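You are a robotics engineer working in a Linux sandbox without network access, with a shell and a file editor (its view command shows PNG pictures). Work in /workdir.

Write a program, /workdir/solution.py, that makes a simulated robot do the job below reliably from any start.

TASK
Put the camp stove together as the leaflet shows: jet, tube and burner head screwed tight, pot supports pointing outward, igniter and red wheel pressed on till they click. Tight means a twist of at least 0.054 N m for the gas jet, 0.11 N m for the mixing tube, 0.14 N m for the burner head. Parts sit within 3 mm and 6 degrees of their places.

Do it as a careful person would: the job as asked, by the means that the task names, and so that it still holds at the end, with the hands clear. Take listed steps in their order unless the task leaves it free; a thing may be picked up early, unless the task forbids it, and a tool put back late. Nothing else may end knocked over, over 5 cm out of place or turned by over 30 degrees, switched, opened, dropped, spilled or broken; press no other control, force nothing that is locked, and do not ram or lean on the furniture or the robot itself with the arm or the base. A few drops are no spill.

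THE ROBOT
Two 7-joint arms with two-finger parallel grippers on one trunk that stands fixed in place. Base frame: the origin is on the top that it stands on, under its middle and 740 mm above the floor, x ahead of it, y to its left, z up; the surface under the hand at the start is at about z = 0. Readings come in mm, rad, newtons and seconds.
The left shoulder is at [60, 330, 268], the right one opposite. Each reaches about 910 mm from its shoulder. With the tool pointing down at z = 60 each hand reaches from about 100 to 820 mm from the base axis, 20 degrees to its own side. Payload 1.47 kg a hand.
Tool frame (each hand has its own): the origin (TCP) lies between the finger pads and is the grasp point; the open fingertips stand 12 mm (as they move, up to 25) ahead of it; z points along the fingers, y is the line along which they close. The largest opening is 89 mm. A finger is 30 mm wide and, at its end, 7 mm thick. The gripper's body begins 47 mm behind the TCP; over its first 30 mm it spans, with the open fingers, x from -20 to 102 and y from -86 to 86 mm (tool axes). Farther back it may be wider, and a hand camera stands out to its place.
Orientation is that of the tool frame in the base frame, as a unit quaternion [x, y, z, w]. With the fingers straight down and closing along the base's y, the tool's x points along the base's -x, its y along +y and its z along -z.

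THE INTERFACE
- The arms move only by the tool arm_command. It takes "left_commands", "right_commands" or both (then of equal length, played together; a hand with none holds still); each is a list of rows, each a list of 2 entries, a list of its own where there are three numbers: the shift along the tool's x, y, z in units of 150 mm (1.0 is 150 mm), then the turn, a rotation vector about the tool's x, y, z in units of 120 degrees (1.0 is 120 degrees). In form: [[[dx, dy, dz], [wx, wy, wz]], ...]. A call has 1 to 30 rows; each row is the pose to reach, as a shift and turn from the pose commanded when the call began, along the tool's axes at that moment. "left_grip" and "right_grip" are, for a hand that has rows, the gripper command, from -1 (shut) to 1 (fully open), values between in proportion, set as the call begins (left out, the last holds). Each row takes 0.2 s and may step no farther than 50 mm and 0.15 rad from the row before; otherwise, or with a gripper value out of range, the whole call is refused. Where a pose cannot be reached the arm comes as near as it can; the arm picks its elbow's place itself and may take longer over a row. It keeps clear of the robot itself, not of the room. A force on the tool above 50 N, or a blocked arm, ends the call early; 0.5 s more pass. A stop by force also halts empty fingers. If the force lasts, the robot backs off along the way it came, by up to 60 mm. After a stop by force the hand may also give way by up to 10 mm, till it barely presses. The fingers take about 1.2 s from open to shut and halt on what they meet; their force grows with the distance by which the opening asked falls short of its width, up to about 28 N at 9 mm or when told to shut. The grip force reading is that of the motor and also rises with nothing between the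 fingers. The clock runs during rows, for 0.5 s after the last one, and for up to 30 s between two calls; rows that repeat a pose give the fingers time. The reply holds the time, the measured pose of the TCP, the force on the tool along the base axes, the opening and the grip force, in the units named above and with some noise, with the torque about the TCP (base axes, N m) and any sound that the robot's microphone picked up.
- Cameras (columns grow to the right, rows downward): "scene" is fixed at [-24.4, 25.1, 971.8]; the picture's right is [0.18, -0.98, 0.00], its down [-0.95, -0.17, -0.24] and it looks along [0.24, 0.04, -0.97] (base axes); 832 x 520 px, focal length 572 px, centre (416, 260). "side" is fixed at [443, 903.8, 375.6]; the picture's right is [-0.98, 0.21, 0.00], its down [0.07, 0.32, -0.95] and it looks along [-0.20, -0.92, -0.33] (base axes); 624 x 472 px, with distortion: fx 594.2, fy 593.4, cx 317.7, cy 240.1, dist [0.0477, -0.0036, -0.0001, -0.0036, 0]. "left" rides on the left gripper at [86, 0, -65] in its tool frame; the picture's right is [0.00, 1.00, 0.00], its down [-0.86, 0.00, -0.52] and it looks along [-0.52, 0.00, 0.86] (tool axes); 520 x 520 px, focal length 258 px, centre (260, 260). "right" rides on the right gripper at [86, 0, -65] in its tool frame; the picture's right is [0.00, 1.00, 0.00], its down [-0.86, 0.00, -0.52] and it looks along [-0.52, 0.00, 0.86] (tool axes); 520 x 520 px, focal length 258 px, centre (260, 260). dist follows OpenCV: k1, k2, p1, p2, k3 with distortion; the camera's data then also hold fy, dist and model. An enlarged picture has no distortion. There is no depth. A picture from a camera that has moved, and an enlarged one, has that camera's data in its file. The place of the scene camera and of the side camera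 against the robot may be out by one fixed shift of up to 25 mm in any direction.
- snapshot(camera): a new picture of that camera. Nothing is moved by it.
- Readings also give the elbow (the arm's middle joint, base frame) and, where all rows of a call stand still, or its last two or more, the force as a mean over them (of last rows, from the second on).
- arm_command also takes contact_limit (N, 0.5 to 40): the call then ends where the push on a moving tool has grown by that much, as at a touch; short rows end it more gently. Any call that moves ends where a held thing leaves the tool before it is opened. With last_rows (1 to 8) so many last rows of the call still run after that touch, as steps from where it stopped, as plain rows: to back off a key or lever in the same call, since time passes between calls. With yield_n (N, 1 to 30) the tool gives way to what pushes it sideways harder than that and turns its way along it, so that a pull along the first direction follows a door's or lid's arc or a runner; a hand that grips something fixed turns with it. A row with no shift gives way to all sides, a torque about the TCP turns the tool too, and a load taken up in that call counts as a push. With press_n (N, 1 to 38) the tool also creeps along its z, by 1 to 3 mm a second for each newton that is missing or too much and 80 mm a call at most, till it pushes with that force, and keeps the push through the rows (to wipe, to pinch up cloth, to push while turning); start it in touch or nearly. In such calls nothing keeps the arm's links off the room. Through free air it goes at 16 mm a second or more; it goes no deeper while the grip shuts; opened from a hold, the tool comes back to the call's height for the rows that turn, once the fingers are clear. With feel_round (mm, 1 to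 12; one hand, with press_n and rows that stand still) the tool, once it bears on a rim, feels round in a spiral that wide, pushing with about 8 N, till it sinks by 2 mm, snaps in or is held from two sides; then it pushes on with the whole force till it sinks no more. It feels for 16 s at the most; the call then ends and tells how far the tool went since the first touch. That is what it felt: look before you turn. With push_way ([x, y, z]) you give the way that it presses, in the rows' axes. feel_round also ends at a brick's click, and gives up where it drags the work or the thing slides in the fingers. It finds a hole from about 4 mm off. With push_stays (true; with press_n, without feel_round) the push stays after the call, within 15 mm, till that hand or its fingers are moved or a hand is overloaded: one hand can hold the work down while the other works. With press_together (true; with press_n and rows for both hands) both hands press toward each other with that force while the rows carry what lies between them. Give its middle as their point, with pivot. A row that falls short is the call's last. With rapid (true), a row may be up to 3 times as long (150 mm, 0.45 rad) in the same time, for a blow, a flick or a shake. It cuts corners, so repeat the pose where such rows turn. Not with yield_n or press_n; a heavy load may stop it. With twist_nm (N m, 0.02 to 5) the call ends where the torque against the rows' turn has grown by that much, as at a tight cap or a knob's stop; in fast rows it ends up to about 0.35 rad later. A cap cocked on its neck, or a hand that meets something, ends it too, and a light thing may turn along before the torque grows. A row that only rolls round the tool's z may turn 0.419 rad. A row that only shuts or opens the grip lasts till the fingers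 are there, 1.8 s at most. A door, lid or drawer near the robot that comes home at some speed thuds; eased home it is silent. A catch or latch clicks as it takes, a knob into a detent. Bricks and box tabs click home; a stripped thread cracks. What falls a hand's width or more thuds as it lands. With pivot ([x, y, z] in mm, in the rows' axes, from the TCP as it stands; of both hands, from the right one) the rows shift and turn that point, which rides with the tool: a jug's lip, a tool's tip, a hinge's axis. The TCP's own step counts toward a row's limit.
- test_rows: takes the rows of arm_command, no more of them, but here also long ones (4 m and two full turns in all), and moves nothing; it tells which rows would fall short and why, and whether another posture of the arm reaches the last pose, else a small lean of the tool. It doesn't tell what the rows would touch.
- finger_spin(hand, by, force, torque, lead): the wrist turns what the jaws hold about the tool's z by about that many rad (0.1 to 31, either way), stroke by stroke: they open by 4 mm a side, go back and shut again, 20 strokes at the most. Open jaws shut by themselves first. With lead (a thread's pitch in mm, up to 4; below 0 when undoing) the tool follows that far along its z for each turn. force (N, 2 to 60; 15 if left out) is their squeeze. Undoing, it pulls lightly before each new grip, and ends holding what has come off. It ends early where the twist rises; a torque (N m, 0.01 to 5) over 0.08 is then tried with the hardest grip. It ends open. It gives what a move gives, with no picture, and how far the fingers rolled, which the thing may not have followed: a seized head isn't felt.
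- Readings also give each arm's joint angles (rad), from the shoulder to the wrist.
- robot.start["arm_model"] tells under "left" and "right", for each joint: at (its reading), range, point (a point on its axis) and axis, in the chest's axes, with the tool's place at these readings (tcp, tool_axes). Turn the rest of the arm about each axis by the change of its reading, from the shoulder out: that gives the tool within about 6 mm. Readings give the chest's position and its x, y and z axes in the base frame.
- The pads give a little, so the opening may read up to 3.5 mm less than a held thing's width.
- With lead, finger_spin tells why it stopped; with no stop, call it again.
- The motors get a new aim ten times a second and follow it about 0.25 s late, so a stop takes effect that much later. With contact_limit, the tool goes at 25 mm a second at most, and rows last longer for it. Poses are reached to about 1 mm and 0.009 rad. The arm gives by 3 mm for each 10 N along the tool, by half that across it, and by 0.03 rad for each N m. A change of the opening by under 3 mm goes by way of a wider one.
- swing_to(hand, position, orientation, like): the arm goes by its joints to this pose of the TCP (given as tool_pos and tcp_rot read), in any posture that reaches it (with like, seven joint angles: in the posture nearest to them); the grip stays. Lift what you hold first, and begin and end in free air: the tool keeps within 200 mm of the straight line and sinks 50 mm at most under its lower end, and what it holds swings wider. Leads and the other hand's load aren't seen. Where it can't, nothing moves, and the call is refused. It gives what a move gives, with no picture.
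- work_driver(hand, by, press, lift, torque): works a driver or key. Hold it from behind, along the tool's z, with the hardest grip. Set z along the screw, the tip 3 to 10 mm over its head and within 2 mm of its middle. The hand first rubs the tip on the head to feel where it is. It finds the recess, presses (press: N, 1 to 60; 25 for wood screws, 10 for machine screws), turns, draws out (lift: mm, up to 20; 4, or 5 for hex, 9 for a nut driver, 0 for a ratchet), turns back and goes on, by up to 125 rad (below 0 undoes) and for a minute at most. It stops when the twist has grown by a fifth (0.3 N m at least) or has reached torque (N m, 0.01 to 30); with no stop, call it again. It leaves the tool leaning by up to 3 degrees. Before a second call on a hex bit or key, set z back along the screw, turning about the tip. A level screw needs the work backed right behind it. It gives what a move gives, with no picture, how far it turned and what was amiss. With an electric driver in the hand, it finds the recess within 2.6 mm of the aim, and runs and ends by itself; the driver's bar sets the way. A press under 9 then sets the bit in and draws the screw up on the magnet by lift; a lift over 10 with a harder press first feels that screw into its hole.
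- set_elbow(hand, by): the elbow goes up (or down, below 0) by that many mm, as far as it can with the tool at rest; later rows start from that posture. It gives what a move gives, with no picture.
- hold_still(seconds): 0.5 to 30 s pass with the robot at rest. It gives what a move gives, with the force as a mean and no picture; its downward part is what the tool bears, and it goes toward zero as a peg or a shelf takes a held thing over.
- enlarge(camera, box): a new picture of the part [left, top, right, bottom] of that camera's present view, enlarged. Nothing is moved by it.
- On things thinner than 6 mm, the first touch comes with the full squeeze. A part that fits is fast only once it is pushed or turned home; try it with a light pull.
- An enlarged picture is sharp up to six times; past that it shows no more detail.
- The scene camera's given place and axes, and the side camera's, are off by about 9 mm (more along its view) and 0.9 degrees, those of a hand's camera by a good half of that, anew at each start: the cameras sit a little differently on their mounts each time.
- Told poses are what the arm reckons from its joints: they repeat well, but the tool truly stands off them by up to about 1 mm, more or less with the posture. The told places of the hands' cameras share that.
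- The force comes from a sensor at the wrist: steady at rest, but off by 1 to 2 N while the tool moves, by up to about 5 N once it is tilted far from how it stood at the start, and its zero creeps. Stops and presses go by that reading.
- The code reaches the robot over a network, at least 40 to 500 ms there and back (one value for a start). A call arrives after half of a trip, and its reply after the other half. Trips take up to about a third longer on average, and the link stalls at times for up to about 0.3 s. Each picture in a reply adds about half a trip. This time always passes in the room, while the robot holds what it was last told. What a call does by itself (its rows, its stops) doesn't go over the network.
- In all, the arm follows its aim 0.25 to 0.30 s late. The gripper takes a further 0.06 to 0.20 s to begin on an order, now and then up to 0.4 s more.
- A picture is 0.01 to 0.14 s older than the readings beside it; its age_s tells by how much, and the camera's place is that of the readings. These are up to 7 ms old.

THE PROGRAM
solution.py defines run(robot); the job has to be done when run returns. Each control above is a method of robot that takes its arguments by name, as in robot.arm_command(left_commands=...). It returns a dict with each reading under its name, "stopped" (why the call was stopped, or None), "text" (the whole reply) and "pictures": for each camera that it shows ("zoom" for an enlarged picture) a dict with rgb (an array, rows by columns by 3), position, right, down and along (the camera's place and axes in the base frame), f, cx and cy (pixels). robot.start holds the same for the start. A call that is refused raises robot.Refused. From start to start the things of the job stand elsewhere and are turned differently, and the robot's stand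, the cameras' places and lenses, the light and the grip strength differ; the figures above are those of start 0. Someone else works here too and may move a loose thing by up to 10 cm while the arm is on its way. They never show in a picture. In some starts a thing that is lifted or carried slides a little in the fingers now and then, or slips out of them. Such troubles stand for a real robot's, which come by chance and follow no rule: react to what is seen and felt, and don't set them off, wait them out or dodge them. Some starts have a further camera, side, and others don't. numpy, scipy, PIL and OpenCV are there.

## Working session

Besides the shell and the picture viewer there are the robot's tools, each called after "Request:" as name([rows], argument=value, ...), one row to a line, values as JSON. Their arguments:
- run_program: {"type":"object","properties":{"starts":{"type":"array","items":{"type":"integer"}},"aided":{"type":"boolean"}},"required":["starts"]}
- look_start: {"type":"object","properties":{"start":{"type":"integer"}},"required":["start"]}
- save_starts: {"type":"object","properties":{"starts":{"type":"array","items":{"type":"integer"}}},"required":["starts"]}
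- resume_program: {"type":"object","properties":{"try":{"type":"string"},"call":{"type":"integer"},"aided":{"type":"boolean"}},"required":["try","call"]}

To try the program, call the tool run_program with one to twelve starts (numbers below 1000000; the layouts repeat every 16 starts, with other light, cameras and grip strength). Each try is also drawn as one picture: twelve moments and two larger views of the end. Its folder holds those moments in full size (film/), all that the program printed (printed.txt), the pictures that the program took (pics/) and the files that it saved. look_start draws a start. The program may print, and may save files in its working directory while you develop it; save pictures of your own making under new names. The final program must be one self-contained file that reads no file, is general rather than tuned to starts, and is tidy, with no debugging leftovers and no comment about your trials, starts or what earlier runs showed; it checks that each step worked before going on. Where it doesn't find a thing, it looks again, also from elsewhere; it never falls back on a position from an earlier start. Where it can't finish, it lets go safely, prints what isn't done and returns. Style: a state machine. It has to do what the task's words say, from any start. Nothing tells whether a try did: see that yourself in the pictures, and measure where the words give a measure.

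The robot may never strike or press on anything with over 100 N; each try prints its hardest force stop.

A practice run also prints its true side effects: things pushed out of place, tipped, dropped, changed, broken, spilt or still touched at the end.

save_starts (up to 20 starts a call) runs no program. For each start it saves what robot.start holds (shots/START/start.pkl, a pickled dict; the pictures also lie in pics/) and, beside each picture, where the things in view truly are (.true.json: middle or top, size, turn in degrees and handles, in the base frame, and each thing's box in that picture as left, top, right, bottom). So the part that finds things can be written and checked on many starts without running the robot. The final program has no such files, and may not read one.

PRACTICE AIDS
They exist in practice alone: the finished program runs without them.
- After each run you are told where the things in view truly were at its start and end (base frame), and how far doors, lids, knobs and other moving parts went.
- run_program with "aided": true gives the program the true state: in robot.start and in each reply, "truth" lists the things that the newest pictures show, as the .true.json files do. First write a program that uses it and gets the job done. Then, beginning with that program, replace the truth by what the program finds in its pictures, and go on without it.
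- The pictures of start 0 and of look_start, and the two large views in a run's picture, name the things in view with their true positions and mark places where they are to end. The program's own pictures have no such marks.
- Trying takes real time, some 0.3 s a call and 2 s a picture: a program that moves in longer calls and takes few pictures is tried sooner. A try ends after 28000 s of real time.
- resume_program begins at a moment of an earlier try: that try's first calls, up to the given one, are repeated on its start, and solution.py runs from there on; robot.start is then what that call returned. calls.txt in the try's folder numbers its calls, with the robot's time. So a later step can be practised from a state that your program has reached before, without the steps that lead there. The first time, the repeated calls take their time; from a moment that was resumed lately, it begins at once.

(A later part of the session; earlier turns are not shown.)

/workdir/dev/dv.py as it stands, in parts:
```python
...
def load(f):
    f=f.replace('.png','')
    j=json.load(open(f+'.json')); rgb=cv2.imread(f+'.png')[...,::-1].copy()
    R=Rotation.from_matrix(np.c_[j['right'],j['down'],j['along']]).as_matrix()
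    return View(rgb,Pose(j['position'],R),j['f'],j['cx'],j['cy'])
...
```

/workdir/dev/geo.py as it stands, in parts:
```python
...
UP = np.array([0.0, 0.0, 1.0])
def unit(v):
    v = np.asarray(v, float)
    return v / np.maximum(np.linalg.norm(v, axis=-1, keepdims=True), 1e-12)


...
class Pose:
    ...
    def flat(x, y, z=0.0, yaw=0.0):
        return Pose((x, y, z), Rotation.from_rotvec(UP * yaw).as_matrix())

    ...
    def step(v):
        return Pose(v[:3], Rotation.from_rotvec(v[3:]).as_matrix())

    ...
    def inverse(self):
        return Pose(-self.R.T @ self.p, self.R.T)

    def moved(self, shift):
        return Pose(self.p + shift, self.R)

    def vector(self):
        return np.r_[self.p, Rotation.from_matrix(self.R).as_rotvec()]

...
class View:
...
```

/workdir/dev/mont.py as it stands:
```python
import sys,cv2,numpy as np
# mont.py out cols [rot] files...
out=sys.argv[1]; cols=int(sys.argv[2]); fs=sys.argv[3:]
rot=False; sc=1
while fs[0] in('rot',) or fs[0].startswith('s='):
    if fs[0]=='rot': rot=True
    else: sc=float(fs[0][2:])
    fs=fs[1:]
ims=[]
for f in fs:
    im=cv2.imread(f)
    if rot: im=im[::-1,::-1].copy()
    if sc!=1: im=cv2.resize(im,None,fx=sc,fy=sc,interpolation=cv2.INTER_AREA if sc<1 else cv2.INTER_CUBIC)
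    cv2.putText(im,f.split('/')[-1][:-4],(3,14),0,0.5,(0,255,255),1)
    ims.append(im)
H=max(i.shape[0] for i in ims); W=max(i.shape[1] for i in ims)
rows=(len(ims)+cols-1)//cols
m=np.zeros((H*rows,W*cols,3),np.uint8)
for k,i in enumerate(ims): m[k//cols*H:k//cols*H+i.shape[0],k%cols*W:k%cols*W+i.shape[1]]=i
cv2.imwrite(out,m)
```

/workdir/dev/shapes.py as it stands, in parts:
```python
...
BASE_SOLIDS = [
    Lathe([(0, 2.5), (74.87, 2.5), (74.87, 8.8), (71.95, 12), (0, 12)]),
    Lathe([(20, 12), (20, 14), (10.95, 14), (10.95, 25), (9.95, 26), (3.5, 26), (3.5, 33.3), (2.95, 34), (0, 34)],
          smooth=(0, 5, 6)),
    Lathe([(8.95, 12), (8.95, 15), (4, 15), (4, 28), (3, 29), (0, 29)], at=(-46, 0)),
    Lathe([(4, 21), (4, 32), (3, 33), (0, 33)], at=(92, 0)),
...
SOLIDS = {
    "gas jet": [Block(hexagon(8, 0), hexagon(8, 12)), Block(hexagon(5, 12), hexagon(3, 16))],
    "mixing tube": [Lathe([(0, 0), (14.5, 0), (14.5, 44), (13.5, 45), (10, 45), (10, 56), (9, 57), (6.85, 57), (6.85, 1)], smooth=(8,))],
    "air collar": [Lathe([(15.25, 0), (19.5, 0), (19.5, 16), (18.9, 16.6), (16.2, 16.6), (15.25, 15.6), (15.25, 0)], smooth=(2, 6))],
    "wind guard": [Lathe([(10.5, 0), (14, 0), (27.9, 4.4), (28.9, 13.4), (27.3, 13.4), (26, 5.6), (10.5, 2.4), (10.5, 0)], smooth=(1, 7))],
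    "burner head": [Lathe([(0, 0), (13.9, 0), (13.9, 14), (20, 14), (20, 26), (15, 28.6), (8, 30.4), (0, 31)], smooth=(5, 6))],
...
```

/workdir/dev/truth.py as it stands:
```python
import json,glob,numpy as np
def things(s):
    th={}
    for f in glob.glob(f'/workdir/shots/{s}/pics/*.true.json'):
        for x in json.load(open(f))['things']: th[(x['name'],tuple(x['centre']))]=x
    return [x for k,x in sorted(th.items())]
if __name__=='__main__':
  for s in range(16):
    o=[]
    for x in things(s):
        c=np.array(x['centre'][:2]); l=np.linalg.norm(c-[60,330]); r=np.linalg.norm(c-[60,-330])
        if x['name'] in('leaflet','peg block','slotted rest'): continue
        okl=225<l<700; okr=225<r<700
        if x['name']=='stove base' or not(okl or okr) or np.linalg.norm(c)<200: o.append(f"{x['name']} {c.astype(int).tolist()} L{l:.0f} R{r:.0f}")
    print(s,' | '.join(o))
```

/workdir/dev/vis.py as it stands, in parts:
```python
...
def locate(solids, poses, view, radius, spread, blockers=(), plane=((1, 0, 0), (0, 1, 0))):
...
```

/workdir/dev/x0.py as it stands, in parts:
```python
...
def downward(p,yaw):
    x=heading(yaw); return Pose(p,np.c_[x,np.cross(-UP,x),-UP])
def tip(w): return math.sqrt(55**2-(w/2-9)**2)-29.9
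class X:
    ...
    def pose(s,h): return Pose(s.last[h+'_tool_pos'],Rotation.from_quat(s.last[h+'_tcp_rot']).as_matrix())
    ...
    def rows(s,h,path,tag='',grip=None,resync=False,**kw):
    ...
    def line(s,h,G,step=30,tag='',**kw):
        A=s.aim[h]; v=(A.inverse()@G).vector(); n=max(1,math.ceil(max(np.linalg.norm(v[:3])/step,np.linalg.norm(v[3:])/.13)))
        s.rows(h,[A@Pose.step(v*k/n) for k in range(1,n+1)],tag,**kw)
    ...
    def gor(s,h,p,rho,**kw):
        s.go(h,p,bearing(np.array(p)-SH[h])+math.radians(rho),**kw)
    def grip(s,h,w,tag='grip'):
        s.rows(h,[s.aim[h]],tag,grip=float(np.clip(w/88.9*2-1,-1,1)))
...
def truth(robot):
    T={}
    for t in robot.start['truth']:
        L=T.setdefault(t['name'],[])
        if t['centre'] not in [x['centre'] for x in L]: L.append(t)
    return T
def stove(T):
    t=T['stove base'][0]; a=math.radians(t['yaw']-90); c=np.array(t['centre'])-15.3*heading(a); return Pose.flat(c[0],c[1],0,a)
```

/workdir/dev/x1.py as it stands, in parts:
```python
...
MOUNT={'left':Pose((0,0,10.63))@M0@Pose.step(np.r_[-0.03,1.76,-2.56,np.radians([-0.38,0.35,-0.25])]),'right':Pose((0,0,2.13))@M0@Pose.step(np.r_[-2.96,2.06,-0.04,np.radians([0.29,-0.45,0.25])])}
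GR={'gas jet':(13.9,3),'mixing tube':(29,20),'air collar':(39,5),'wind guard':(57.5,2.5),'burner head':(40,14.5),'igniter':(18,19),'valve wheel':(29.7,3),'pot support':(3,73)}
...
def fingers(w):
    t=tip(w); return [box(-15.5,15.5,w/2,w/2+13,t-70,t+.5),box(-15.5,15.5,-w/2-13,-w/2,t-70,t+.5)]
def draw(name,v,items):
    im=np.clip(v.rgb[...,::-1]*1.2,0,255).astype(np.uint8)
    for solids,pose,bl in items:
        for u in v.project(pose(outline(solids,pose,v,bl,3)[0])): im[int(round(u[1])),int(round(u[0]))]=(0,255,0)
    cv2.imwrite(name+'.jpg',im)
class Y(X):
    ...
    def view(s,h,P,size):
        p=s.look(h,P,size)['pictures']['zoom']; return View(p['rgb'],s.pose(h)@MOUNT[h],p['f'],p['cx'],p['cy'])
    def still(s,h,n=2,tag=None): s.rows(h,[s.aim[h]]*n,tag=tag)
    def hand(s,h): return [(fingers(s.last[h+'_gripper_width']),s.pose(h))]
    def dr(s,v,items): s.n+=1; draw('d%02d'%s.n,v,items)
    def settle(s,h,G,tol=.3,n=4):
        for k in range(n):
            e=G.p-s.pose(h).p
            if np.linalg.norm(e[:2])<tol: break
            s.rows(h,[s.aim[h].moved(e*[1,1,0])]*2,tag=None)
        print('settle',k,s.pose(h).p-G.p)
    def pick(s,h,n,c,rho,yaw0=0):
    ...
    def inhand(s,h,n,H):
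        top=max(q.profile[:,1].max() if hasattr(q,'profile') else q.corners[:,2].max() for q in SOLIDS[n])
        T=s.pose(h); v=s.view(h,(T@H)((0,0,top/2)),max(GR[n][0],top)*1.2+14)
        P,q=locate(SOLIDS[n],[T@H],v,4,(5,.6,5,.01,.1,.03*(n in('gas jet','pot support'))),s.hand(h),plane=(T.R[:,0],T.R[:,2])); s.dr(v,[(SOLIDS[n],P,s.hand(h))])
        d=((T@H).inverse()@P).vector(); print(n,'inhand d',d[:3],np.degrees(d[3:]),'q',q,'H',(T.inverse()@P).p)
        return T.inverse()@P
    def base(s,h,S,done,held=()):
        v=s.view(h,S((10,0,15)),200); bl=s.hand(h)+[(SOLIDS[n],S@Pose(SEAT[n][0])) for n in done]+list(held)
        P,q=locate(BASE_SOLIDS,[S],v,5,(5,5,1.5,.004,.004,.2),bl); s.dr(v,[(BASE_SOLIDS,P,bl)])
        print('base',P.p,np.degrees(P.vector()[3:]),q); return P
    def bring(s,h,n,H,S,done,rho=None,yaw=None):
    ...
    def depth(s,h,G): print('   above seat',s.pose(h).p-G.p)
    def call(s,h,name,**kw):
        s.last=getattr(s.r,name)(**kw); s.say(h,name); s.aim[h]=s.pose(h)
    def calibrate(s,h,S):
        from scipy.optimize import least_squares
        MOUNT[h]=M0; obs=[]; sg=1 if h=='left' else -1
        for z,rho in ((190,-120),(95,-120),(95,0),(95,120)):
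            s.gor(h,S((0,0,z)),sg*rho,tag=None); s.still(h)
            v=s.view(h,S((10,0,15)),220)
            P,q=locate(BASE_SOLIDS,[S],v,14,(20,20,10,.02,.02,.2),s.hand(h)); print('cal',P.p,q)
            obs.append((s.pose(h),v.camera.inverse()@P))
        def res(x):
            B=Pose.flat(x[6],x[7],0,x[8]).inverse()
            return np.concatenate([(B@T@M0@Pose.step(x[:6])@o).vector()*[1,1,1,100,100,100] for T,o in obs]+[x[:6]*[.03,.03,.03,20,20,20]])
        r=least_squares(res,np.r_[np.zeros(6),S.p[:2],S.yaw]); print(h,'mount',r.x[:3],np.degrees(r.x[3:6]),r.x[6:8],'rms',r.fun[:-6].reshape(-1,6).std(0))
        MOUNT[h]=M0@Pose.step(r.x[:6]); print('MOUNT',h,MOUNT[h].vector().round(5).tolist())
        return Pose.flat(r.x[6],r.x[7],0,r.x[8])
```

```bash
cd /workdir && python3 dev/mont.py /tmp/m.jpg 4 s=0.75 runs/008_start12/d0*.jpg; python3 -c "
import sys; sys.path.insert(0,'dev')
from truth import things
for t in things(12): print(t)
"
```

```text
{'name': 'air collar', 'centre': [171.0, 294.0, 9.0], 'size': [39.0, 39.0, 17.0], 'yaw': 93.0, 'tilt': 0, 'foot_top_z': [0.0, 17.0], 'box': [378, 0, 413, 15]}
{'name': 'burner head', 'centre': [344.0, 259.0, 16.0], 'size': [40.0, 40.0, 31.0], 'yaw': -88.0, 'tilt': 0, 'foot_top_z': [0.0, 31.0], 'box': [331, 138, 361, 169]}
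{'name': 'gas jet', 'centre': [411.0, 67.0, 8.0], 'size': [16.0, 14.0, 16.0], 'yaw': -59.0, 'tilt': 0, 'foot_top_z': [0.0, 16.0], 'box': [214, 191, 224, 202]}
{'name': 'igniter', 'centre': [132.0, -99.0, 31.0], 'size': [18.0, 18.0, 61.0], 'yaw': 94.0, 'tilt': 0, 'foot_top_z': [0.0, 61.0]}
{'name': 'leaflet', 'centre': [645.0, 98.0, 133.0], 'size': [420.0, 193.0, 265.0], 'yaw': -84.0, 'tilt': 0, 'foot_top_z': [0.0, 265.0], 'box': [120, 257, 392, 436]}
{'name': 'mixing tube', 'centre': [491.0, 72.0, 29.0], 'size': [29.0, 29.0, 57.0], 'yaw': 37.0, 'tilt': 0, 'foot_top_z': [0.0, 57.0], 'box': [215, 232, 234, 260]}
{'name': 'peg block', 'centre': [340.0, -88.0, 11.0], 'size': [45.0, 45.0, 21.0], 'yaw': -90.0, 'tilt': 0, 'foot_top_z': [0.0, 21.0], 'box': [90, 134, 131, 167]}
{'name': 'pot support', 'centre': [317.0, -192.0, 56.0], 'size': [53.0, 3.0, 92.0], 'yaw': -111.0, 'tilt': 2, 'foot_top_z': [9.0, 103.0], 'box': [0, 136, 38, 153]}
{'name': 'pot support', 'centre': [362.0, -209.0, 56.0], 'size': [53.0, 3.0, 92.0], 'yaw': -111.0, 'tilt': 2, 'foot_top_z': [9.0, 103.0], 'box': [0, 170, 40, 192]}
{'name': 'pot support', 'centre': [407.0, -226.0, 56.0], 'size': [53.0, 3.0, 92.0], 'yaw': -111.0, 'tilt': 2, 'foot_top_z': [9.0, 103.0], 'box': [0, 200, 42, 225]}
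{'name': 'pot support', 'centre': [452.0, -243.0, 56.0], 'size': [53.0, 3.0, 92.0], 'yaw': -111.0, 'tilt': 2, 'foot_top_z': [9.0, 103.0], 'box': [0, 226, 44, 254]}
{'name': 'slotted rest', 'centre': [385.0, -216.0, 14.0], 'size': [75.0, 190.0, 28.0], 'yaw': -111.0, 'tilt': 0, 'foot_top_z': [0.0, 28.0], 'box': [4, 108, 67, 240]}
{'name': 'stove base', 'centre': [266.0, 71.0, 17.0], 'size': [150.0, 181.0, 34.0], 'yaw': 102.0, 'tilt': 0, 'foot_top_z': [0.0, 34.0], 'box': [149, 0, 266, 164]}
{'name': 'valve wheel', 'centre': [403.0, -99.0, 9.0], 'size': [30.0, 30.0, 18.0], 'yaw': -47.0, 'tilt': 0, 'foot_top_z': [0.0, 18.0], 'box': [104, 183, 127, 204]}
{'name': 'wind guard', 'centre': [213.0, 224.0, 7.0], 'size': [58.0, 58.0, 13.0], 'yaw': -171.0, 'tilt': 0, 'foot_top_z': [0.0, 13.0], 'box': [308, 4, 357, 67]}
```

View /tmp/m.jpg

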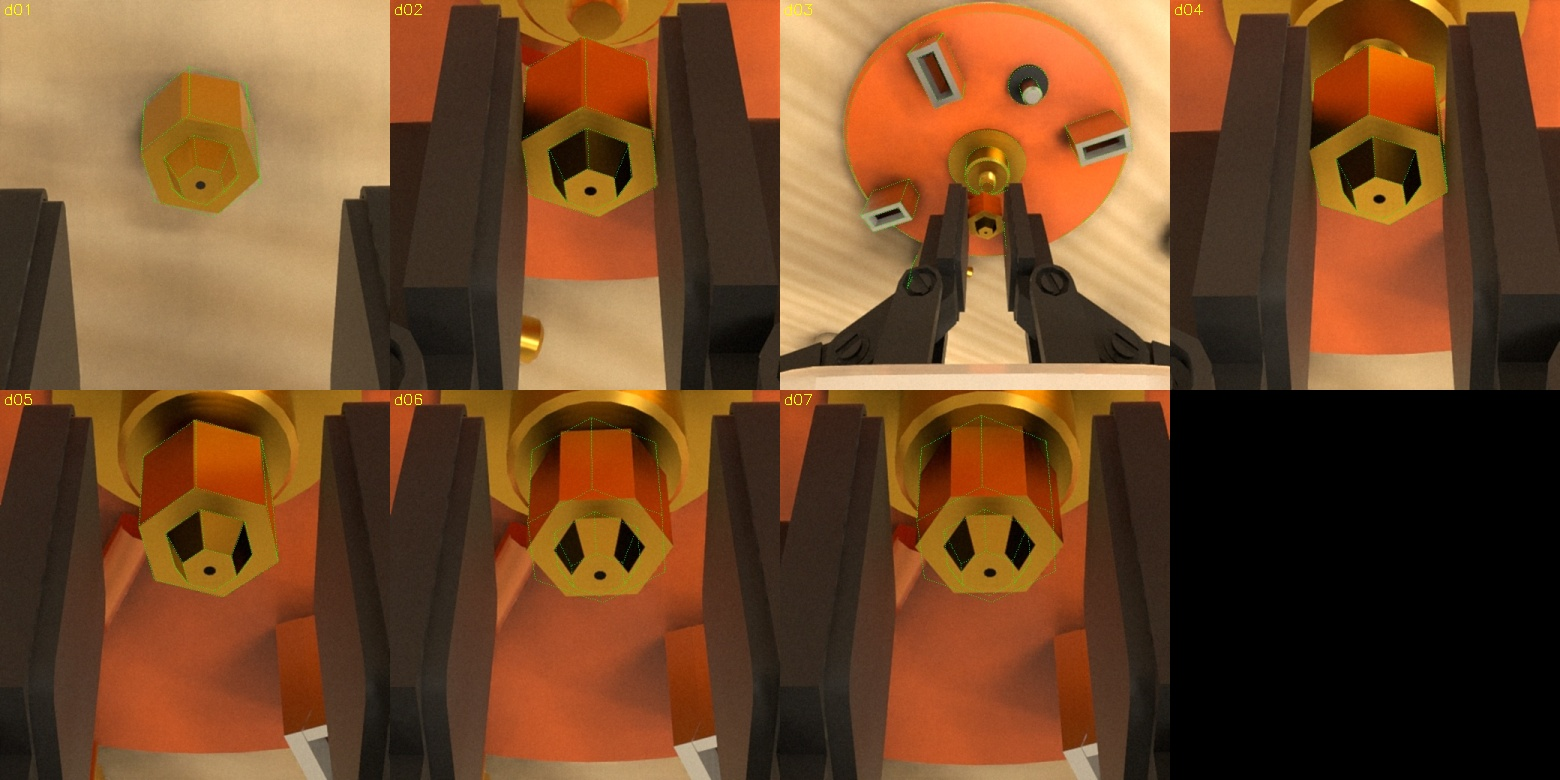

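```bash
cd /workdir && cat > /tmp/a.py <<'E'
import sys,pickle; sys.path.insert(0,'dev')
from geo import *
np.set_printoptions(precision=2,suppress=True,linewidth=200)
for s in range(16):
    st=pickle.load(open(f'shots/{s}/start.pkl','rb'))
    for h in ('left','right'):
        T=Pose(st[h+'_tool_pos'],Rotation.from_quat(st[h+'_tcp_rot']).as_matrix())
        p=st['pictures'][h]
        C=Pose(p['position'],np.c_[p['right'],p['down'],p['along']])
        M=T.inverse()@C
        print(s,h,M.p,M.R[:,2],M.R[:,0],p['f'],p['cx'],p['cy'],p['rgb'].shape,[k for k in p if k not in('rgb','position','right','down','along','f','cx','cy')])
    p=st['pictures']['scene']; print('   scene',p['position'],p['f'],p['rgb'].shape,[k for k in p if k not in('rgb','position','right','down','along','f','cx','cy')], list(st['pictures']), st['chest position'])
E
python3 /tmp/a.py; cat runs/008_start12/pics/007_zoom.json; cat runs/008_start12/calls.txt | head -30
```

```text
0 left [ 86.    -0.53 -65.  ] [-0.52  0.    0.86] [-0.  1. -0.] 257.7 260.0 260.0 (520, 520, 3) ['age_s']
0 right [ 86.8   -0.13 -64.5 ] [-0.52  0.    0.86] [ 0.  1. -0.] 257.7 260.0 260.0 (520, 520, 3) ['age_s']
   scene [-24.4  25.1 971.8] 571.6 (520, 832, 3) ['age_s'] ['scene', 'right', 'left', 'side'] [-0.1, 0.0, 268.0]
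1 left [ 86.8   -0.23 -65.  ] [-0.52 -0.    0.86] [-0.  1. -0.] 257.7 260.0 260.0 (520, 520, 3) ['age_s']
1 right [ 86.27   0.17 -64.57] [-0.52  0.    0.86] [-0.  1. -0.] 257.7 260.0 260.0 (520, 520, 3) ['age_s']
   scene [ -10.9 -173.4  962.3] 714.3 (520, 832, 3) ['age_s'] ['scene', 'right', 'left', 'side'] [-0.0, -0.0, 268.0]
2 left [ 85.6    0.71 -65.1 ] [-0.52 -0.    0.86] [-0.  1.  0.] 257.7 260.0 260.0 (520, 520, 3) ['age_s']
2 right [ 85.7   -0.13 -64.4 ] [-0.52 -0.    0.86] [-0.  1.  0.] 257.7 260.0 260.0 (520, 520, 3) ['age_s']
   scene [ 64.4 -76.4 963.4] 634.7 (520, 832, 3) ['age_s'] ['scene', 'right', 'left', 'side'] [0.0, -0.1, 268.0]
3 left [ 86.1   -0.37 -64.8 ] [-0.52 -0.    0.86] [-0.  1.  0.] 257.7 260.0 260.0 (520, 520, 3) ['age_s']
3 right [ 86.7  -0.1 -64.3] [-0.52  0.    0.86] [ 0.  1. -0.] 257.7 260.0 260.0 (520, 520, 3) ['age_s']
   scene [-27.7  82.3 995.9] 664.3 (520, 832, 3) ['age_s'] ['scene', 'right', 'left', 'side'] [0.0, 0.1, 268.1]
4 left [ 86.94   0.14 -64.75] [-0.51  0.    0.86] [ 0.  1. -0.] 257.7 260.0 260.0 (520, 520, 3) ['age_s']
4 right [ 86.1   0.1 -64.5] [-0.52  0.    0.86] [0. 1. 0.] 257.7 260.0 260.0 (520, 520, 3) ['age_s']
   scene [-99.3  76.2 977.5] 714.3 (520, 832, 3) ['age_s'] ['scene', 'right', 'left', 'side'] [-0.1, -0.0, 268.0]
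5 left [ 87.   -0.5 -64.9] [-0.52  0.    0.86] [ 0.  1. -0.] 257.7 260.0 260.0 (520, 520, 3) ['age_s']
5 right [ 86.63   0.53 -64.53] [-0.52  0.    0.86] [-0.  1. -0.] 257.7 260.0 260.0 (520, 520, 3) ['age_s']
   scene [  7.5 167.9 997.4] 714.3 (520, 832, 3) ['age_s'] ['scene', 'right', 'left', 'side'] [0.2, -0.1, 268.2]
6 left [ 86.8   0.5 -65. ] [-0.52  0.    0.86] [-0.  1. -0.] 257.7 260.0 260.0 (520, 520, 3) ['age_s']
6 right [ 85.7   0.2 -64.6] [-0.52  0.    0.85] [-0.  1. -0.] 257.7 260.0 260.0 (520, 520, 3) ['age_s']
   scene [158.  -83.4 970.9] 588.4 (520, 832, 3) ['age_s'] ['scene', 'right', 'left', 'side'] [-0.2, 0.1, 267.9]
7 left [ 86.87   0.3  -65.07] [-0.52 -0.    0.86] [0. 1. 0.] 257.7 260.0 260.0 (520, 520, 3) ['age_s']
7 right [ 86.2   0.4 -64.4] [-0.52  0.    0.86] [0. 1. 0.] 257.7 260.0 260.0 (520, 520, 3) ['age_s']
   scene [ -62.4  137.1 1013.5] 512.6 (520, 832, 3) ['age_s'] ['scene', 'right', 'left', 'side'] [0.1, 0.0, 268.0]
8 left [ 85.9   0.3 -64.8] [-0.52  0.    0.86] [ 0.  1. -0.] 257.7 260.0 260.0 (520, 520, 3) ['age_s']
8 right [ 86.4   -0.27 -64.5 ] [-0.52  0.    0.86] [0. 1. 0.] 257.7 260.0 260.0 (520, 520, 3) ['age_s']
   scene [-130.3  119.2  978.7] 714.3 (520, 832, 3) ['age_s'] ['scene', 'right', 'left', 'side'] [0.0, -0.1, 268.0]
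9 left [ 85.7   -0.53 -65.1 ] [-0.52  0.    0.86] [-0.  1. -0.] 257.7 260.0 260.0 (520, 520, 3) ['age_s']
9 right [ 87.2   -0.47 -64.3 ] [-0.52  0.    0.86] [ 0.  1. -0.] 257.7 260.0 260.0 (520, 520, 3) ['age_s']
   scene [-56.9 155.8 925.2] 676.4 (520, 832, 3) ['age_s'] ['scene', 'right', 'left', 'side'] [-0.0, 0.2, 268.0]
10 left [ 85.37   0.16 -64.97] [-0.52  0.    0.86] [ 0.  1. -0.] 257.7 260.0 260.0 (520, 520, 3) ['age_s']
10 right [ 86.4  -0.2 -64.7] [-0.52 -0.    0.86] [-0.  1.  0.] 257.7 260.0 260.0 (520, 520, 3) ['age_s']
   scene [   4.  -142.3  932.4] 569.7 (520, 832, 3) ['age_s'] ['scene', 'right', 'left', 'side'] [0.0, 0.0, 268.1]
11 left [ 86.87   0.5  -64.97] [-0.52 -0.    0.86] [0. 1. 0.] 257.7 260.0 260.0 (520, 520, 3) ['age_s']
11 right [ 86.3    0.43 -64.1 ] [-0.52 -0.    0.86] [0. 1. 0.] 257.7 260.0 260.0 (520, 520, 3) ['age_s']
   scene [  25.4   89.4 1012. ] 653.5 (520, 832, 3) ['age_s'] ['scene', 'right', 'left', 'side'] [0.1, -0.1, 267.8]
12 left [ 86.3  -0.7 -65.1] [-0.52  0.    0.86] [ 0.  1. -0.] 257.7 260.0 260.0 (520, 520, 3) ['age_s']
12 right [ 86.6   0.4 -64.5] [-0.52  0.    0.86] [ 0.  1. -0.] 257.7 260.0 260.0 (520, 520, 3) ['age_s']
   scene [  95.3   41.8 1291.5] 714.3 (520, 832, 3) ['age_s'] ['scene', 'right', 'left', 'side'] [-0.0, -0.1, 267.8]
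13 left [ 85.6   0.  -64.8] [-0.52  0.    0.86] [-0.  1. -0.] 257.7 260.0 260.0 (520, 520, 3) ['age_s']
13 right [ 86.43  -0.3  -64.53] [-0.52 -0.    0.86] [-0.  1. -0.] 257.7 260.0 260.0 (520, 520, 3) ['age_s']
   scene [ 349.5 -266.2 1020. ] 619.4 (520, 832, 3) ['age_s'] ['scene', 'right', 'left', 'side'] [0.1, 0.2, 267.7]
14 left [ 86.6   0.  -64.7] [-0.52  0.    0.86] [ 0.  1. -0.] 257.7 260.0 260.0 (520, 520, 3) ['age_s']
14 right [ 86.1   0.3 -64.2] [-0.52  0.    0.86] [ 0.  1. -0.] 257.7 260.0 260.0 (520, 520, 3) ['age_s']
   scene [134.5 198.6 968.3] 570.4 (520, 832, 3) ['age_s'] ['scene', 'right', 'left', 'side'] [0.2, 0.1, 268.0]
15 left [ 85.9    0.77 -65.2 ] [-0.52  0.    0.86] [-0.  1. -0.] 257.7 260.0 260.0 (520, 520, 3) ['age_s']
15 right [ 86.33  -0.46 -64.33] [-0.52  0.    0.86] [ 0.  1. -0.] 257.7 260.0 260.0 (520, 520, 3) ['age_s']
   scene [-40.7  -5.  950.6] 698.4 (520, 832, 3) ['age_s'] ['scene', 'right', 'left', 'side'] [-0.1, -0.1, 267.9]
{"position": [164.7, 58.0, 254.8], "right": [-0.1081, 0.9941, 0.0028], "down": [0.8492, 0.0909, 0.5202], "along": [0.5169, 0.0585, -0.854], "f": 603.7, "cx": 260.0, "cy": 363.1, "age_s": 0.04}1 6.9 s arm_command
2 9.7 s arm_command
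3 12.1 s arm_command
4 13.5 s arm_command
5 14.0 s enlarge
6 16.2 s arm_command
7 17.6 s arm_command
8 18.2 s enlarge
9 23.1 s arm_command
10 24.6 s arm_command
11 25.2 s enlarge
12 30.2 s arm_command
13 31.7 s arm_command
14 32.2 s enlarge
15 39.7 s arm_command
16 41.2 s arm_command
17 42.9 s arm_command
18 44.4 s arm_command
19 44.9 s enlarge
20 46.9 s arm_command
21 48.7 s arm_command
22 50.5 s arm_command
23 52.0 s arm_command
24 53.2 s arm_command
25 54.4 s arm_command
26 56.5 s arm_command
27 57.7 s arm_command
28 59.4 s arm_command
29 59.9 s enlarge
30 60.7 s enlarge
```

```bash
cd /workdir && cat > dev/lib.py <<'E'
import sys,json,pickle,glob,os
src=''.join(open('/workdir/dev/'+f).read()+'\n' for f in ('geo.py','vis.py','shapes.py','x0.py','x1.py'))
exec(src)
def load(f,mount=None):
    f=f.replace('.png','')
    j=json.load(open(f+'.json')); rgb=cv2.imread(f+'.png')[...,::-1].copy()
    R=Rotation.from_matrix(np.c_[j['right'],j['down'],j['along']]).as_matrix()
    return View(rgb,Pose(j['position'],R),j['f'],j['cx'],j['cy'])
E
cat > /tmp/a.py <<'E'
exec(open('/workdir/dev/lib.py').read())
import time
S=Pose.flat(266-15.3*math.cos(math.radians(12)),71-15.3*math.sin(math.radians(12)),0,math.radians(12)); print(S.p)
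for k in ('007','011','015','019'):
    v=load(f'runs/008_start12/pics/{k}_zoom')
    T=v.camera@M0.inverse(); bl=[(fingers(88),T)]
    t=time.time()
    P,q=locate(BASE_SOLIDS,[S],v,14,(20,20,10,.02,.02,.2),bl); print(P.p,np.degrees(P.vector()[3:]),q,time.time()-t)
    draw('/tmp/c'+k,v,[(BASE_SOLIDS,P,bl)])
    for dz in (-12,-8,-4,0,4,8,12):
        d=unit(S.p-v.camera.p)
        P,q=locate(BASE_SOLIDS,[S.moved(d*dz)],v,14,(20,20,10,.02,.02,.2),bl); print('   ',dz,P.p,np.degrees(P.vector()[3:]),q)
E
export OMP_NUM_THREADS=1 OPENBLAS_NUM_THREADS=1; python3 /tmp/a.py;  python3 dev/mont.py /tmp/m.jpg 4 s=0.75 /tmp/c0*.jpg
```

```text
[251.03  67.82   0.  ]
[250.15  68.09  -9.58] [ 0.22 -0.76 13.  ] 0.7213110327720642 0.26416778564453125
    -12 [249.61  67.92   8.41] [ 0.46 -1.05 12.57] 0.35999831557273865
    -8 [246.84  68.6    2.39] [ 1.33  0.14 12.07] 0.41279685497283936
    -4 [247.09  67.91  -1.35] [ 0.56 -0.43 13.03] 0.510107696056366
    0 [250.15  68.09  -9.58] [ 0.22 -0.76 13.  ] 0.7213110327720642
    4 [250.    68.   -10.54] [ 0.    0.02 12.98] 0.8530396223068237
    8 [249.98  68.01 -10.53] [ 0.05  0.08 12.98] 0.8546639084815979
    12 [249.99  68.   -10.54] [-0.01  0.06 12.97] 0.8571863174438477
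[247.4   67.22  -5.33] [-0.6  -0.14 12.91] 0.5082327127456665 0.2056429386138916
    -12 [246.84  68.08  10.28] [ 1.76 -0.48 12.05] 0.2976829707622528
    -8 [244.84  71.09   5.63] [ 1.52 -0.4  11.72] 0.33507704734802246
    -4 [247.68  66.89   2.03] [ 0.5  -1.2  12.58] 0.3760957419872284
    0 [247.4   67.22  -5.33] [-0.6  -0.14 12.91] 0.5082327127456665
    4 [250.27  67.83 -10.65] [ 0.06  0.2  12.99] 0.8718922138214111
    8 [250.28  67.83 -10.68] [ 0.05  0.19 12.98] 0.8773820400238037
    12 [250.27  67.83 -10.67] [ 0.08  0.21 12.99] 0.8775915503501892
[255.84  63.52  -3.15] [-1.94 -0.1  12.56] 0.4619636833667755 0.19496560096740723
    -12 [254.88  67.01   8.95] [-0.38 -0.45 12.45] 0.2927408516407013
    -8 [262.37  64.78   7.57] [ 0.62 -0.11 11.3 ] 0.3430105745792389
    -4 [257.58  62.2    1.75] [ 0.43 -2.46 11.43] 0.3922175467014313
    0 [255.84  63.52  -3.15] [-1.94 -0.1  12.56] 0.4619636833667755
    4 [251.85  65.09  -8.05] [-0.52 -0.43 12.85] 0.5971575975418091
    8 [250.69  66.48 -10.35] [-0.14  0.04 13.  ] 0.8902619481086731
    12 [250.69  66.49 -10.35] [-0.1   0.03 13.  ] 0.8875691890716553
[255.12  71.52  -3.79] [ 1.44 -1.1  12.79] 0.4707208275794983 0.21134471893310547
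    -12 [254.7   67.89   9.47] [-1.16  0.21 12.52] 0.29254111647605896
    -8 [255.96  75.1    6.26] [ 0.87 -0.2  12.69] 0.320873498916626
    -4 [258.05  73.69   0.33] [ 0.25 -1.22 12.53] 0.39666467905044556
    0 [255.12  71.52  -3.79] [ 1.44 -1.1  12.79] 0.4707208275794983
    4 [253.58  70.81  -6.  ] [ 1.74 -0.73 12.65] 0.5564553737640381
    8 [251.71  67.73 -10.48] [ 0.23 -0.12 13.03] 0.8801435828208923
    12 [251.7   67.72 -10.49] [ 0.2  -0.07 13.02] 0.8828564882278442
```

View /tmp/m.jpg

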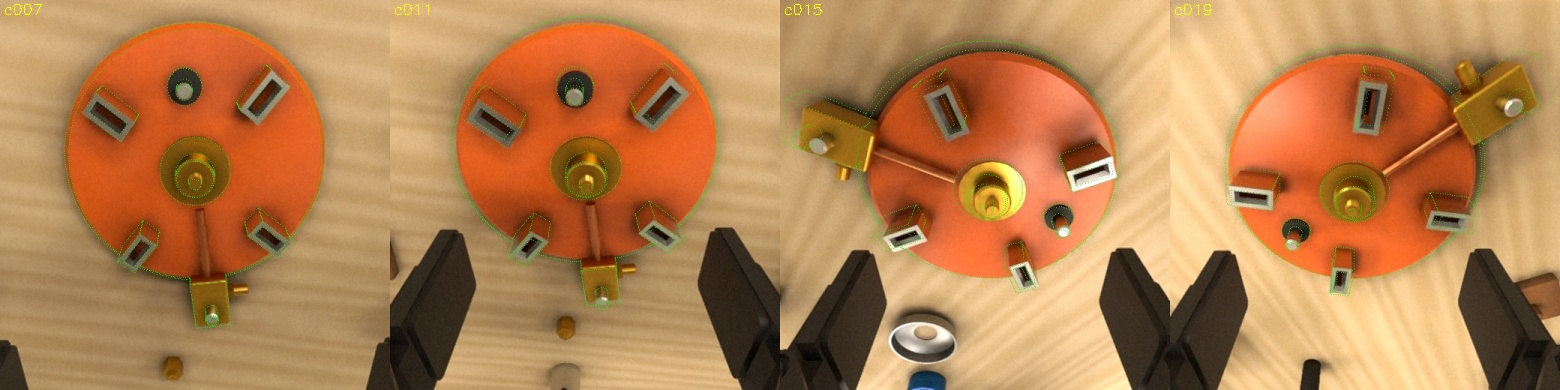

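```bash
cd /workdir && python3 - <<'E'
s=open('dev/x1.py').read()
s=s.replace("P,q=locate(BASE_SOLIDS,[S],v,14,(20,20,10,.02,.02,.2),s.hand(h)); print('cal',P.p,q)",
"P,q=locate(BASE_SOLIDS,[S.moved(unit(S.p-v.camera.p)*d) for d in range(-24,25,4)],v,14,(20,20,10,.02,.02,.2),s.hand(h)); print('cal',P.p,q)")
s+='''
    def spy(s,h,n,P):
        v=s.view(h,P((0,0,8)),max(GR[n][0],30)*1.2+14)
        tr=[(t['centre'],t['yaw']) for t in s.log[-1]['truth'] if t['name'] in(n,'stove base')]
        poses=[P.moved(UP*dz)@Pose.flat(0,0,0,math.radians(a)) for dz in(-4,-2,0,2) for a in (range(0,60,6) if n=='gas jet' else [0])]
        Q,q=locate(SOLIDS[n],poses,v,1.5,(.3,.3,3,0.002,0.002,.3*(n=='gas jet')),s.hand(h)); s.dr(v,[(SOLIDS[n],Q,s.hand(h))])
        print('   spy',n,Q.p,'yaw %.1f'%math.degrees(Q.yaw),'q %.2f'%q,tr); return Q
'''
open('dev/x1.py','w').write(s)
E
cat > /tmp/run.py <<'E'
def run(robot):
    x=Y(robot); T=truth(robot); S=stove(T); h='left'
    x.gor('right',[330,-400,300],-90,tag=None)
    n='gas jet'
    S=x.calibrate(h,S)
    H=x.pick(h,n,T[n][0]['centre'],-130)
    H,S,G=x.bring(h,n,H,S,[],rho=-30)
    x.line(h,G.moved(x.off*[1,1,0]),step=1.5,contact_limit=4,tag='touch'); x.depth(h,G)
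    x.still(h,3,'rest'); x.depth(h,G)
    H=x.inhand(h,n,H); P=x.pose(h)@H
    P=x.spy(h,n,P)
    for k in range(10):
        x.call(h,'finger_spin',hand=h,by=1.8,force=15,torque=0.08,lead=3); x.depth(h,G)
        P=x.spy(h,n,P)
E
cat dev/geo.py dev/vis.py dev/shapes.py dev/x0.py dev/x1.py /tmp/run.py > solution.py
```

```text
(no output)
```

Request:
run_program(starts=[12], aided=true)

```text
start 12: the program ran to its end; ended at 276 s after 59 calls; force stops 0; side effects: none; picture: runs/009_start12/film.png
truly, at the start (base frame, mm): stove base middle [266.0, 71.0, 17.0], turned 102.0 degrees; air collar middle [171.0, 294.0, 9.0], turned 93.0 degrees; wind guard middle [213.0, 224.0, 7.0], turned -171.0 degrees; pot support middle [317.0, -192.0, 56.0], turned -111.0 degrees; pot support middle [362.0, -209.0, 56.0], turned -111.0 degrees; pot support middle [407.0, -226.0, 56.0], turned -111.0 degrees; pot support middle [452.0, -243.0, 56.0], turned -111.0 degrees; gas jet middle [411.0, 67.0, 8.0], turned -59.0 degrees; mixing tube middle [491.0, 72.0, 29.0], turned 37.0 degrees; burner head middle [344.0, 259.0, 16.0], turned -88.0 degrees; igniter middle [132.0, -99.0, 31.0], turned 94.0 degrees; valve wheel middle [403.0, -99.0, 9.0], turned -47.0 degrees; slotted rest middle [385.0, -216.0, 14.0], turned -111.0 degrees; peg block middle [340.0, -88.0, 11.0], turned -90.0 degrees; leaflet middle [645.0, 98.0, 133.0], turned -84.0 degrees
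truly, at the end (base frame, mm): stove base middle [265.0, 75.0, 17.0], turned 98.0 degrees; air collar middle [171.0, 294.0, 9.0], turned 93.0 degrees; wind guard middle [213.0, 224.0, 7.0], turned -171.0 degrees; pot support middle [317.0, -192.0, 56.0], turned -111.0 degrees; pot support middle [362.0, -209.0, 56.0], turned -111.0 degrees; pot support middle [407.0, -226.0, 56.0], turned -111.0 degrees; pot support middle [452.0, -243.0, 56.0], turned -111.0 degrees; gas jet middle [250.0, 73.0, 34.0], turned 50.0 degrees; mixing tube middle [491.0, 72.0, 29.0], turned 37.0 degrees; burner head middle [344.0, 259.0, 16.0], turned -88.0 degrees; igniter middle [132.0, -99.0, 31.0], turned 94.0 degrees; valve wheel middle [403.0, -99.0, 9.0], turned -47.0 degrees; peg block middle [340.0, -88.0, 11.0], turned -90.0 degrees; slotted rest middle [385.0, -216.0, 14.0], turned -111.0 degrees; leaflet middle [645.0, 98.0, 133.0], turned -84.0 degrees
3']
   above seat [-0.48  0.79  2.7 ]
   spy gas jet [249.23  68.48  29.67] yaw -33.1 q 0.96 [([265.0, 72.0, 17.0], 102.0), ([250.0, 69.0, 37.0], 56.0)]
finger_spin l t 146.5 [250.   69.   56.1] yaw 166 err [-0.6 -0.1 -0.6] [ 0.35 -0.22 42.37] F [0.2, 0.3, -0.2] T [-0.03, 0.04, 0.0] w 25.1 0.0 q  ['fingers rolled: 1.798', 'strokes: 2']
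   above seat [-1.08  0.69  2.1 ]
   spy gas jet [249.64  69.19  28.17] yaw -16.3 q 0.93 [([265.0, 72.0, 17.0], 102.0), ([250.0, 69.0, 36.0], -47.0)]
finger_spin l t 168.3 [250.1  69.3  55.1] yaw -176 err [ 0.1  0.3 -1. ] [  0.23  -0.46 -17.92] F [0.6, 0.3, 0.2] T [-0.03, 0.09, 0.0] w 25.1 0.1 q  ['fingers rolled: 1.798', 'strokes: 2']
   above seat [-0.98  0.99  1.1 ]
   spy gas jet [249.45  69.21  28.24] yaw 0.2 q 0.96 [([265.0, 73.0, 17.0], 101.0), ([250.0, 69.0, 36.0], -150.0)]
finger_spin l t 190.9 [249.7  69.7  54.5] yaw -159 err [-0.4  0.4 -0.6] [ -0.13   0.2  -17.19] F [0.2, -0.3, 0.1] T [0.05, 0.04, 0.0] w 25.1 0.0 q  ['fingers rolled: 1.798', 'strokes: 3']
   above seat [-1.38  1.39  0.5 ]
   spy gas jet [249.3   69.9   28.05] yaw 16.7 q 0.96 [([265.0, 73.0, 17.0], 101.0), ([250.0, 70.0, 36.0], 106.0)]
finger_spin l t 207.0 [249.5  69.8  53.7] yaw 159 err [-0.2  0.1 -0.8] [ 0.31  0.18 42.29] F [0.5, -0.1, 0.3] T [0.02, 0.09, 0.01] w 24.8 0.1 q  ['fingers rolled: 1.798', 'strokes: 2']
   above seat [-1.58  1.49 -0.3 ]
   spy gas jet [248.99  69.93  27.9 ] yaw 33.5 q 0.93 [([265.0, 73.0, 17.0], 101.0), ([250.0, 70.0, 35.0], 3.0)]
finger_spin l t 229.5 [249.6  70.3  52.9] yaw 177 err [ 0.1  0.5 -0.8] [  0.19   0.16 -17.88] F [0.4, -0.4, 0.5] T [0.06, 0.07, 0.0] w 24.8 0.0 q  ['fingers rolled: 1.798', 'strokes: 2']
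   above seat [-1.48  1.99 -1.1 ]
   spy gas jet [248.99  70.19  27.9 ] yaw 50.3 q 0.95 [([265.0, 73.0, 17.0], 101.0), ([250.0, 70.0, 35.0], -100.0)]
finger_spin l t 252.0 [249.8  70.3  51.2] yaw -167 err [ 0.2  0.  -1.7] [ -0.03  -0.07 -16.88] F [0.5, -0.2, 0.6] T [0.03, 0.07, 0.0] w 24.8 0.1 q  ['fingers rolled: 1.798', 'strokes: 3']
   above seat [-1.28  1.99 -2.8 ]
   spy gas jet [248.53  69.8   27.6 ] yaw 66.5 q 0.90 [([265.0, 73.0, 17.0], 101.0), ([250.0, 70.0, 35.0], 156.0)]
finger_spin l t 275.1 [250.7  72.9  51.4] yaw -150 err [0.9 2.6 0.2] [ -0.19   0.37 -17.05] F [0.6, -0.1, 0.4] T [0.02, 0.08, 0.0] w 24.8 0.1 q  ['fingers rolled: 1.798', 'strokes: 3']
   above seat [-0.38  4.59 -2.6 ]
   spy gas jet [248.25  71.97  27.73] yaw 81.0 q 0.82 [([265.0, 75.0, 17.0], 98.0), ([250.0, 73.0, 34.0], 50.0)]
```

```bash
cd /workdir; cat runs/009_start12/printed.txt | cut -c1-260 | head -50
```

```text
cal [250.87  68.65 -10.31] 0.8492819666862488
cal [251.01  68.9  -10.45] 0.877877414226532
cal [250.58  67.72 -10.36] 0.8872383832931519
cal [251.79  67.93 -10.28] 0.8918694257736206
left mount [-0.53  5.08 -8.85] [-0.1  -0.03  0.02] [251.14  68.14] rms [0.04 0.09 0.06 0.15 0.17 0.06]
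MOUNT left [86.23439, -0.53202, -75.20598, -0.42739, -0.42813, 1.52864]
gas jet found [410.82  66.77   0.  ] 31.627018387462837 0.9522736072540283
down l t 51.3 [411.   66.9  28.3] yaw -149 err [0.18 0.13 0.24] [-0.03  0.11  0.16] F [0.5, -0.1, -0.3] T [0.03, 0.07, 0.0] w 29.7 0.0 q  []
settle 0 [0.18 0.13 0.24]
grip l t 53.1 [410.8  66.9  28.2] yaw -149 err [-0.02  0.13  0.14] [-0.03  0.11  0.16] F [0.0, -0.3, -0.1] T [0.05, 0.0, 0.0] w 15.8 27.9 q  []
held l t 54.6 [410.9  66.9  28.2] yaw -149 err [0.08 0.13 0.14] [-0.03  0.11  0.16] F [0.0, -0.1, 0.0] T [0.02, 0.0, 0.0] w 15.8 27.5 q  []
lift l t 55.8 [410.8  67.2  58.1] yaw -149 err [-0.02  0.43  0.04] [-0.03  0.11  0.16] F [0.0, -0.1, -0.3] T [0.03, -0.02, 0.0] w 15.8 27.9 q  []
q l t 61.1 [251.3  68.2  72.4] yaw -84 err [0.16 0.06 0.2 ] [-0.23 -0.26 -0.04] F [0.2, -0.2, 0.0] T [0.04, 0.03, -0.01] w 15.8 27.9 q [0.855, -0.18, 0.089, 2.749, 0.031, 0.578, -0.548] []
hover l t 62.8 [251.4  68.1  72.7] yaw -84 err [ 0.26 -0.04  0.5 ] [-0.15 -0.17 -0.04] F [0.3, 0.0, -0.1] T [0.01, 0.06, -0.01] w 15.8 28.3 q  []
gas jet inhand d [0.12 0.04 0.46] [0.26 0.48 0.04] q 0.9471065998077393 H [ 0.2  -0.04 27.74]
base [251.13  68.07   0.26] [-0.09  0.02 13.02] 0.9027471542358398
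settle 3 [ 0.42 -0.81 11.4 ]
touch l t 74.2 [250.6  68.2  57.9] yaw -84 err [-0.16  0.04  3.9 ] [-0.31 -0.34 -0.04] F [0.7, -0.1, 0.1] T [0.05, 0.11, 0.0] w 15.8 27.6 q  ["stopped in row 7 (left hand): the force on the tool changed by as much as was asked; the commanded pose now lies on t
   above seat [-0.48 -0.11  3.9 ]
rest l t 75.9 [250.5  68.2  57.9] yaw -84 err [-0.1  0.   0. ] [ 0.31  0.18 -0.  ] F [0.5, 0.0, 0.3] T [0.04, 0.15, 0.0] w 15.8 27.6 q  []
   above seat [-0.58 -0.11  3.9 ]
gas jet inhand d [0.22 0.03 0.19] [-0.16 -0.38 -0.08] q 0.9487655758857727 H [ 0.43 -0.07 27.55]
   spy gas jet [250.6   67.85  30.35] yaw -83.8 q 0.97 [([266.0, 72.0, 17.0], 103.0), ([251.0, 68.0, 38.0], 6.0)]
finger_spin l t 85.3 [250.4  68.4  57.5] yaw 173 err [-0.2  0.2 -0.4] [  0.62  -0.12 103.04] F [0.4, -0.1, 0.1] T [0.01, 0.06, 0.0] w 25.1 0.1 q  ['fingers rolled: 1.798', 'strokes: 2']
   above seat [-0.68  0.09  3.5 ]
   spy gas jet [249.71  68.5   30.29] yaw -66.8 q 0.89 [([266.0, 72.0, 17.0], 103.0), ([251.0, 68.0, 38.0], -97.0)]
finger_spin l t 107.6 [250.2  68.6  56.3] yaw -169 err [-0.2  0.2 -1.2] [ -0.25  -0.1  -17.9 ] F [0.4, 0.0, 0.2] T [0.01, 0.06, 0.0] w 25.1 0.0 q  ['fingers rolled: 1.798', 'strokes: 2']
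   above seat [-0.88  0.29  2.3 ]
   spy gas jet [249.46  68.55  29.84] yaw -50.1 q 0.94 [([265.0, 72.0, 17.0], 102.0), ([250.0, 69.0, 37.0], 159.0)]
finger_spin l t 130.6 [250.6  69.1  56.7] yaw -152 err [0.4 0.5 0.4] [ -0.27   0.01 -17.22] F [0.3, 0.0, 0.0] T [0.01, 0.05, 0.0] w 25.1 0.0 q  ['fingers rolled: 1.798', 'strokes: 3']
   above seat [-0.48  0.79  2.7 ]
   spy gas jet [249.23  68.48  29.67] yaw -33.1 q 0.96 [([265.0, 72.0, 17.0], 102.0), ([250.0, 69.0, 37.0], 56.0)]
finger_spin l t 146.5 [250.   69.   56.1] yaw 166 err [-0.6 -0.1 -0.6] [ 0.35 -0.22 42.37] F [0.2, 0.3, -0.2] T [-0.03, 0.04, 0.0] w 25.1 0.0 q  ['fingers rolled: 1.798', 'strokes: 2']
   above seat [-1.08  0.69  2.1 ]
   spy gas jet [249.64  69.19  28.17] yaw -16.3 q 0.93 [([265.0, 72.0, 17.0], 102.0), ([250.0, 69.0, 36.0], -47.0)]
finger_spin l t 168.3 [250.1  69.3  55.1] yaw -176 err [ 0.1  0.3 -1. ] [  0.23  -0.46 -17.92] F [0.6, 0.3, 0.2] T [-0.03, 0.09, 0.0] w 25.1 0.1 q  ['fingers rolled: 1.798', 'strokes: 2']
   above seat [-0.98  0.99  1.1 ]
   spy gas jet [249.45  69.21  28.24] yaw 0.2 q 0.96 [([265.0, 73.0, 17.0], 101.0), ([250.0, 69.0, 36.0], -150.0)]
finger_spin l t 190.9 [249.7  69.7  54.5] yaw -159 err [-0.4  0.4 -0.6] [ -0.13   0.2  -17.19] F [0.2, -0.3, 0.1] T [0.05, 0.04, 0.0] w 25.1 0.0 q  ['fingers rolled: 1.798', 'strokes: 3']
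   above seat [-1.38  1.39  0.5 ]
   spy gas jet [249.3   69.9   28.05] yaw 16.7 q 0.96 [([265.0, 73.0, 17.0], 101.0), ([250.0, 70.0, 36.0], 106.0)]
finger_spin l t 207.0 [249.5  69.8  53.7] yaw 159 err [-0.2  0.1 -0.8] [ 0.31  0.18 42.29] F [0.5, -0.1, 0.3] T [0.02, 0.09, 0.01] w 24.8 0.1 q  ['fingers rolled: 1.798', 'strokes: 2']
   above seat [-1.58  1.49 -0.3 ]
   spy gas jet [248.99  69.93  27.9 ] yaw 33.5 q 0.93 [([265.0, 73.0, 17.0], 101.0), ([250.0, 70.0, 35.0], 3.0)]
finger_spin l t 229.5 [249.6  70.3  52.9] yaw 177 err [ 0.1  0.5 -0.8] [  0.19   0.16 -17.88] F [0.4, -0.4, 0.5] T [0.06, 0.07, 0.0] w 24.8 0.0 q  ['fingers rolled: 1.798', 'strokes: 2']
   above seat [-1.48  1.99 -1.1 ]
   spy gas jet [248.99  70.19  27.9 ] yaw 50.3 q 0.95 [([265.0, 73.0, 17.0], 101.0), ([250.0, 70.0, 35.0], -100.0)]
finger_spin l t 252.0 [249.8  70.3  51.2] yaw -167 err [ 0.2  0.  -1.7] [ -0.03  -0.07 -16.88] F [0.5, -0.2, 0.6] T [0.03, 0.07, 0.0] w 24.8 0.1 q  ['fingers rolled: 1.798', 'strokes: 3']
   above seat [-1.28  1.99 -2.8 ]
   spy gas jet [248.53  69.8   27.6 ] yaw 66.5 q 0.90 [([265.0, 73.0, 17.0], 101.0), ([250.0, 70.0, 35.0], 156.0)]
```

```bash
cd /workdir && tail -8 runs/009_start12/calls.txt; cat >> dev/x1.py <<'E'
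    def tz(s,h,n=3):
        out=[]
        for k in range(n):
            s.still(h,1); out.append(s.last[h+'_wrist_torque'][2])
        return out
    def tr(s,h,names):
        r=s.r.enlarge(camera=h,box=[0,0,520,520]); return [(t['centre'],t['yaw']) for t in r['truth'] if t['name'] in names]
    def roll(s,h,a,n=1,**kw):
        s.rows(h,[s.aim[h]@Pose.step([0,0,0,0,0,a*(k+1)/n]) for k in range(n)],**kw)
E
cat > /tmp/run.py <<'E'
def run(robot):
    x=Y(robot); h='left'; MOUNT[h]=Pose.step(np.array([86.23439, -0.53202, -75.20598, -0.42739, -0.42813, 1.52864]))
    print(robot.start['text'])
    n='gas jet'
    x.line(h,x.aim[h].moved(UP*30),tag=None); x.gor(h,[250,70,85],-30); x.still(h)
    S=x.base(h,Pose.flat(250,70,0,math.radians(12)),[n])
    G=downward(S((0,0,26+3+tip(16))),x.aim[h].yaw)
    x.line(h,G); x.settle(h,G); x.grip(h,0)
    for k in range(26):
        x.roll(h,math.radians(8),tag=None); t=x.tz(h,2)
        print(k,'yaw %.1f'%math.degrees(x.pose(h).yaw),t,x.last[h+'_contact_force'],x.tr(h,(n,'stove base')),[l for l in x.last['text'].split('\n') if not l.startswith(('left','right','clock','chest'))])
E
cat dev/geo.py dev/vis.py dev/shapes.py dev/x0.py dev/x1.py /tmp/run.py > solution.py
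```

```text
52 207.0 s finger_spin
53 207.4 s enlarge
54 229.5 s finger_spin
55 230.0 s enlarge
56 252.0 s finger_spin
57 252.6 s enlarge
58 275.1 s finger_spin
59 275.6 s enlarge
```

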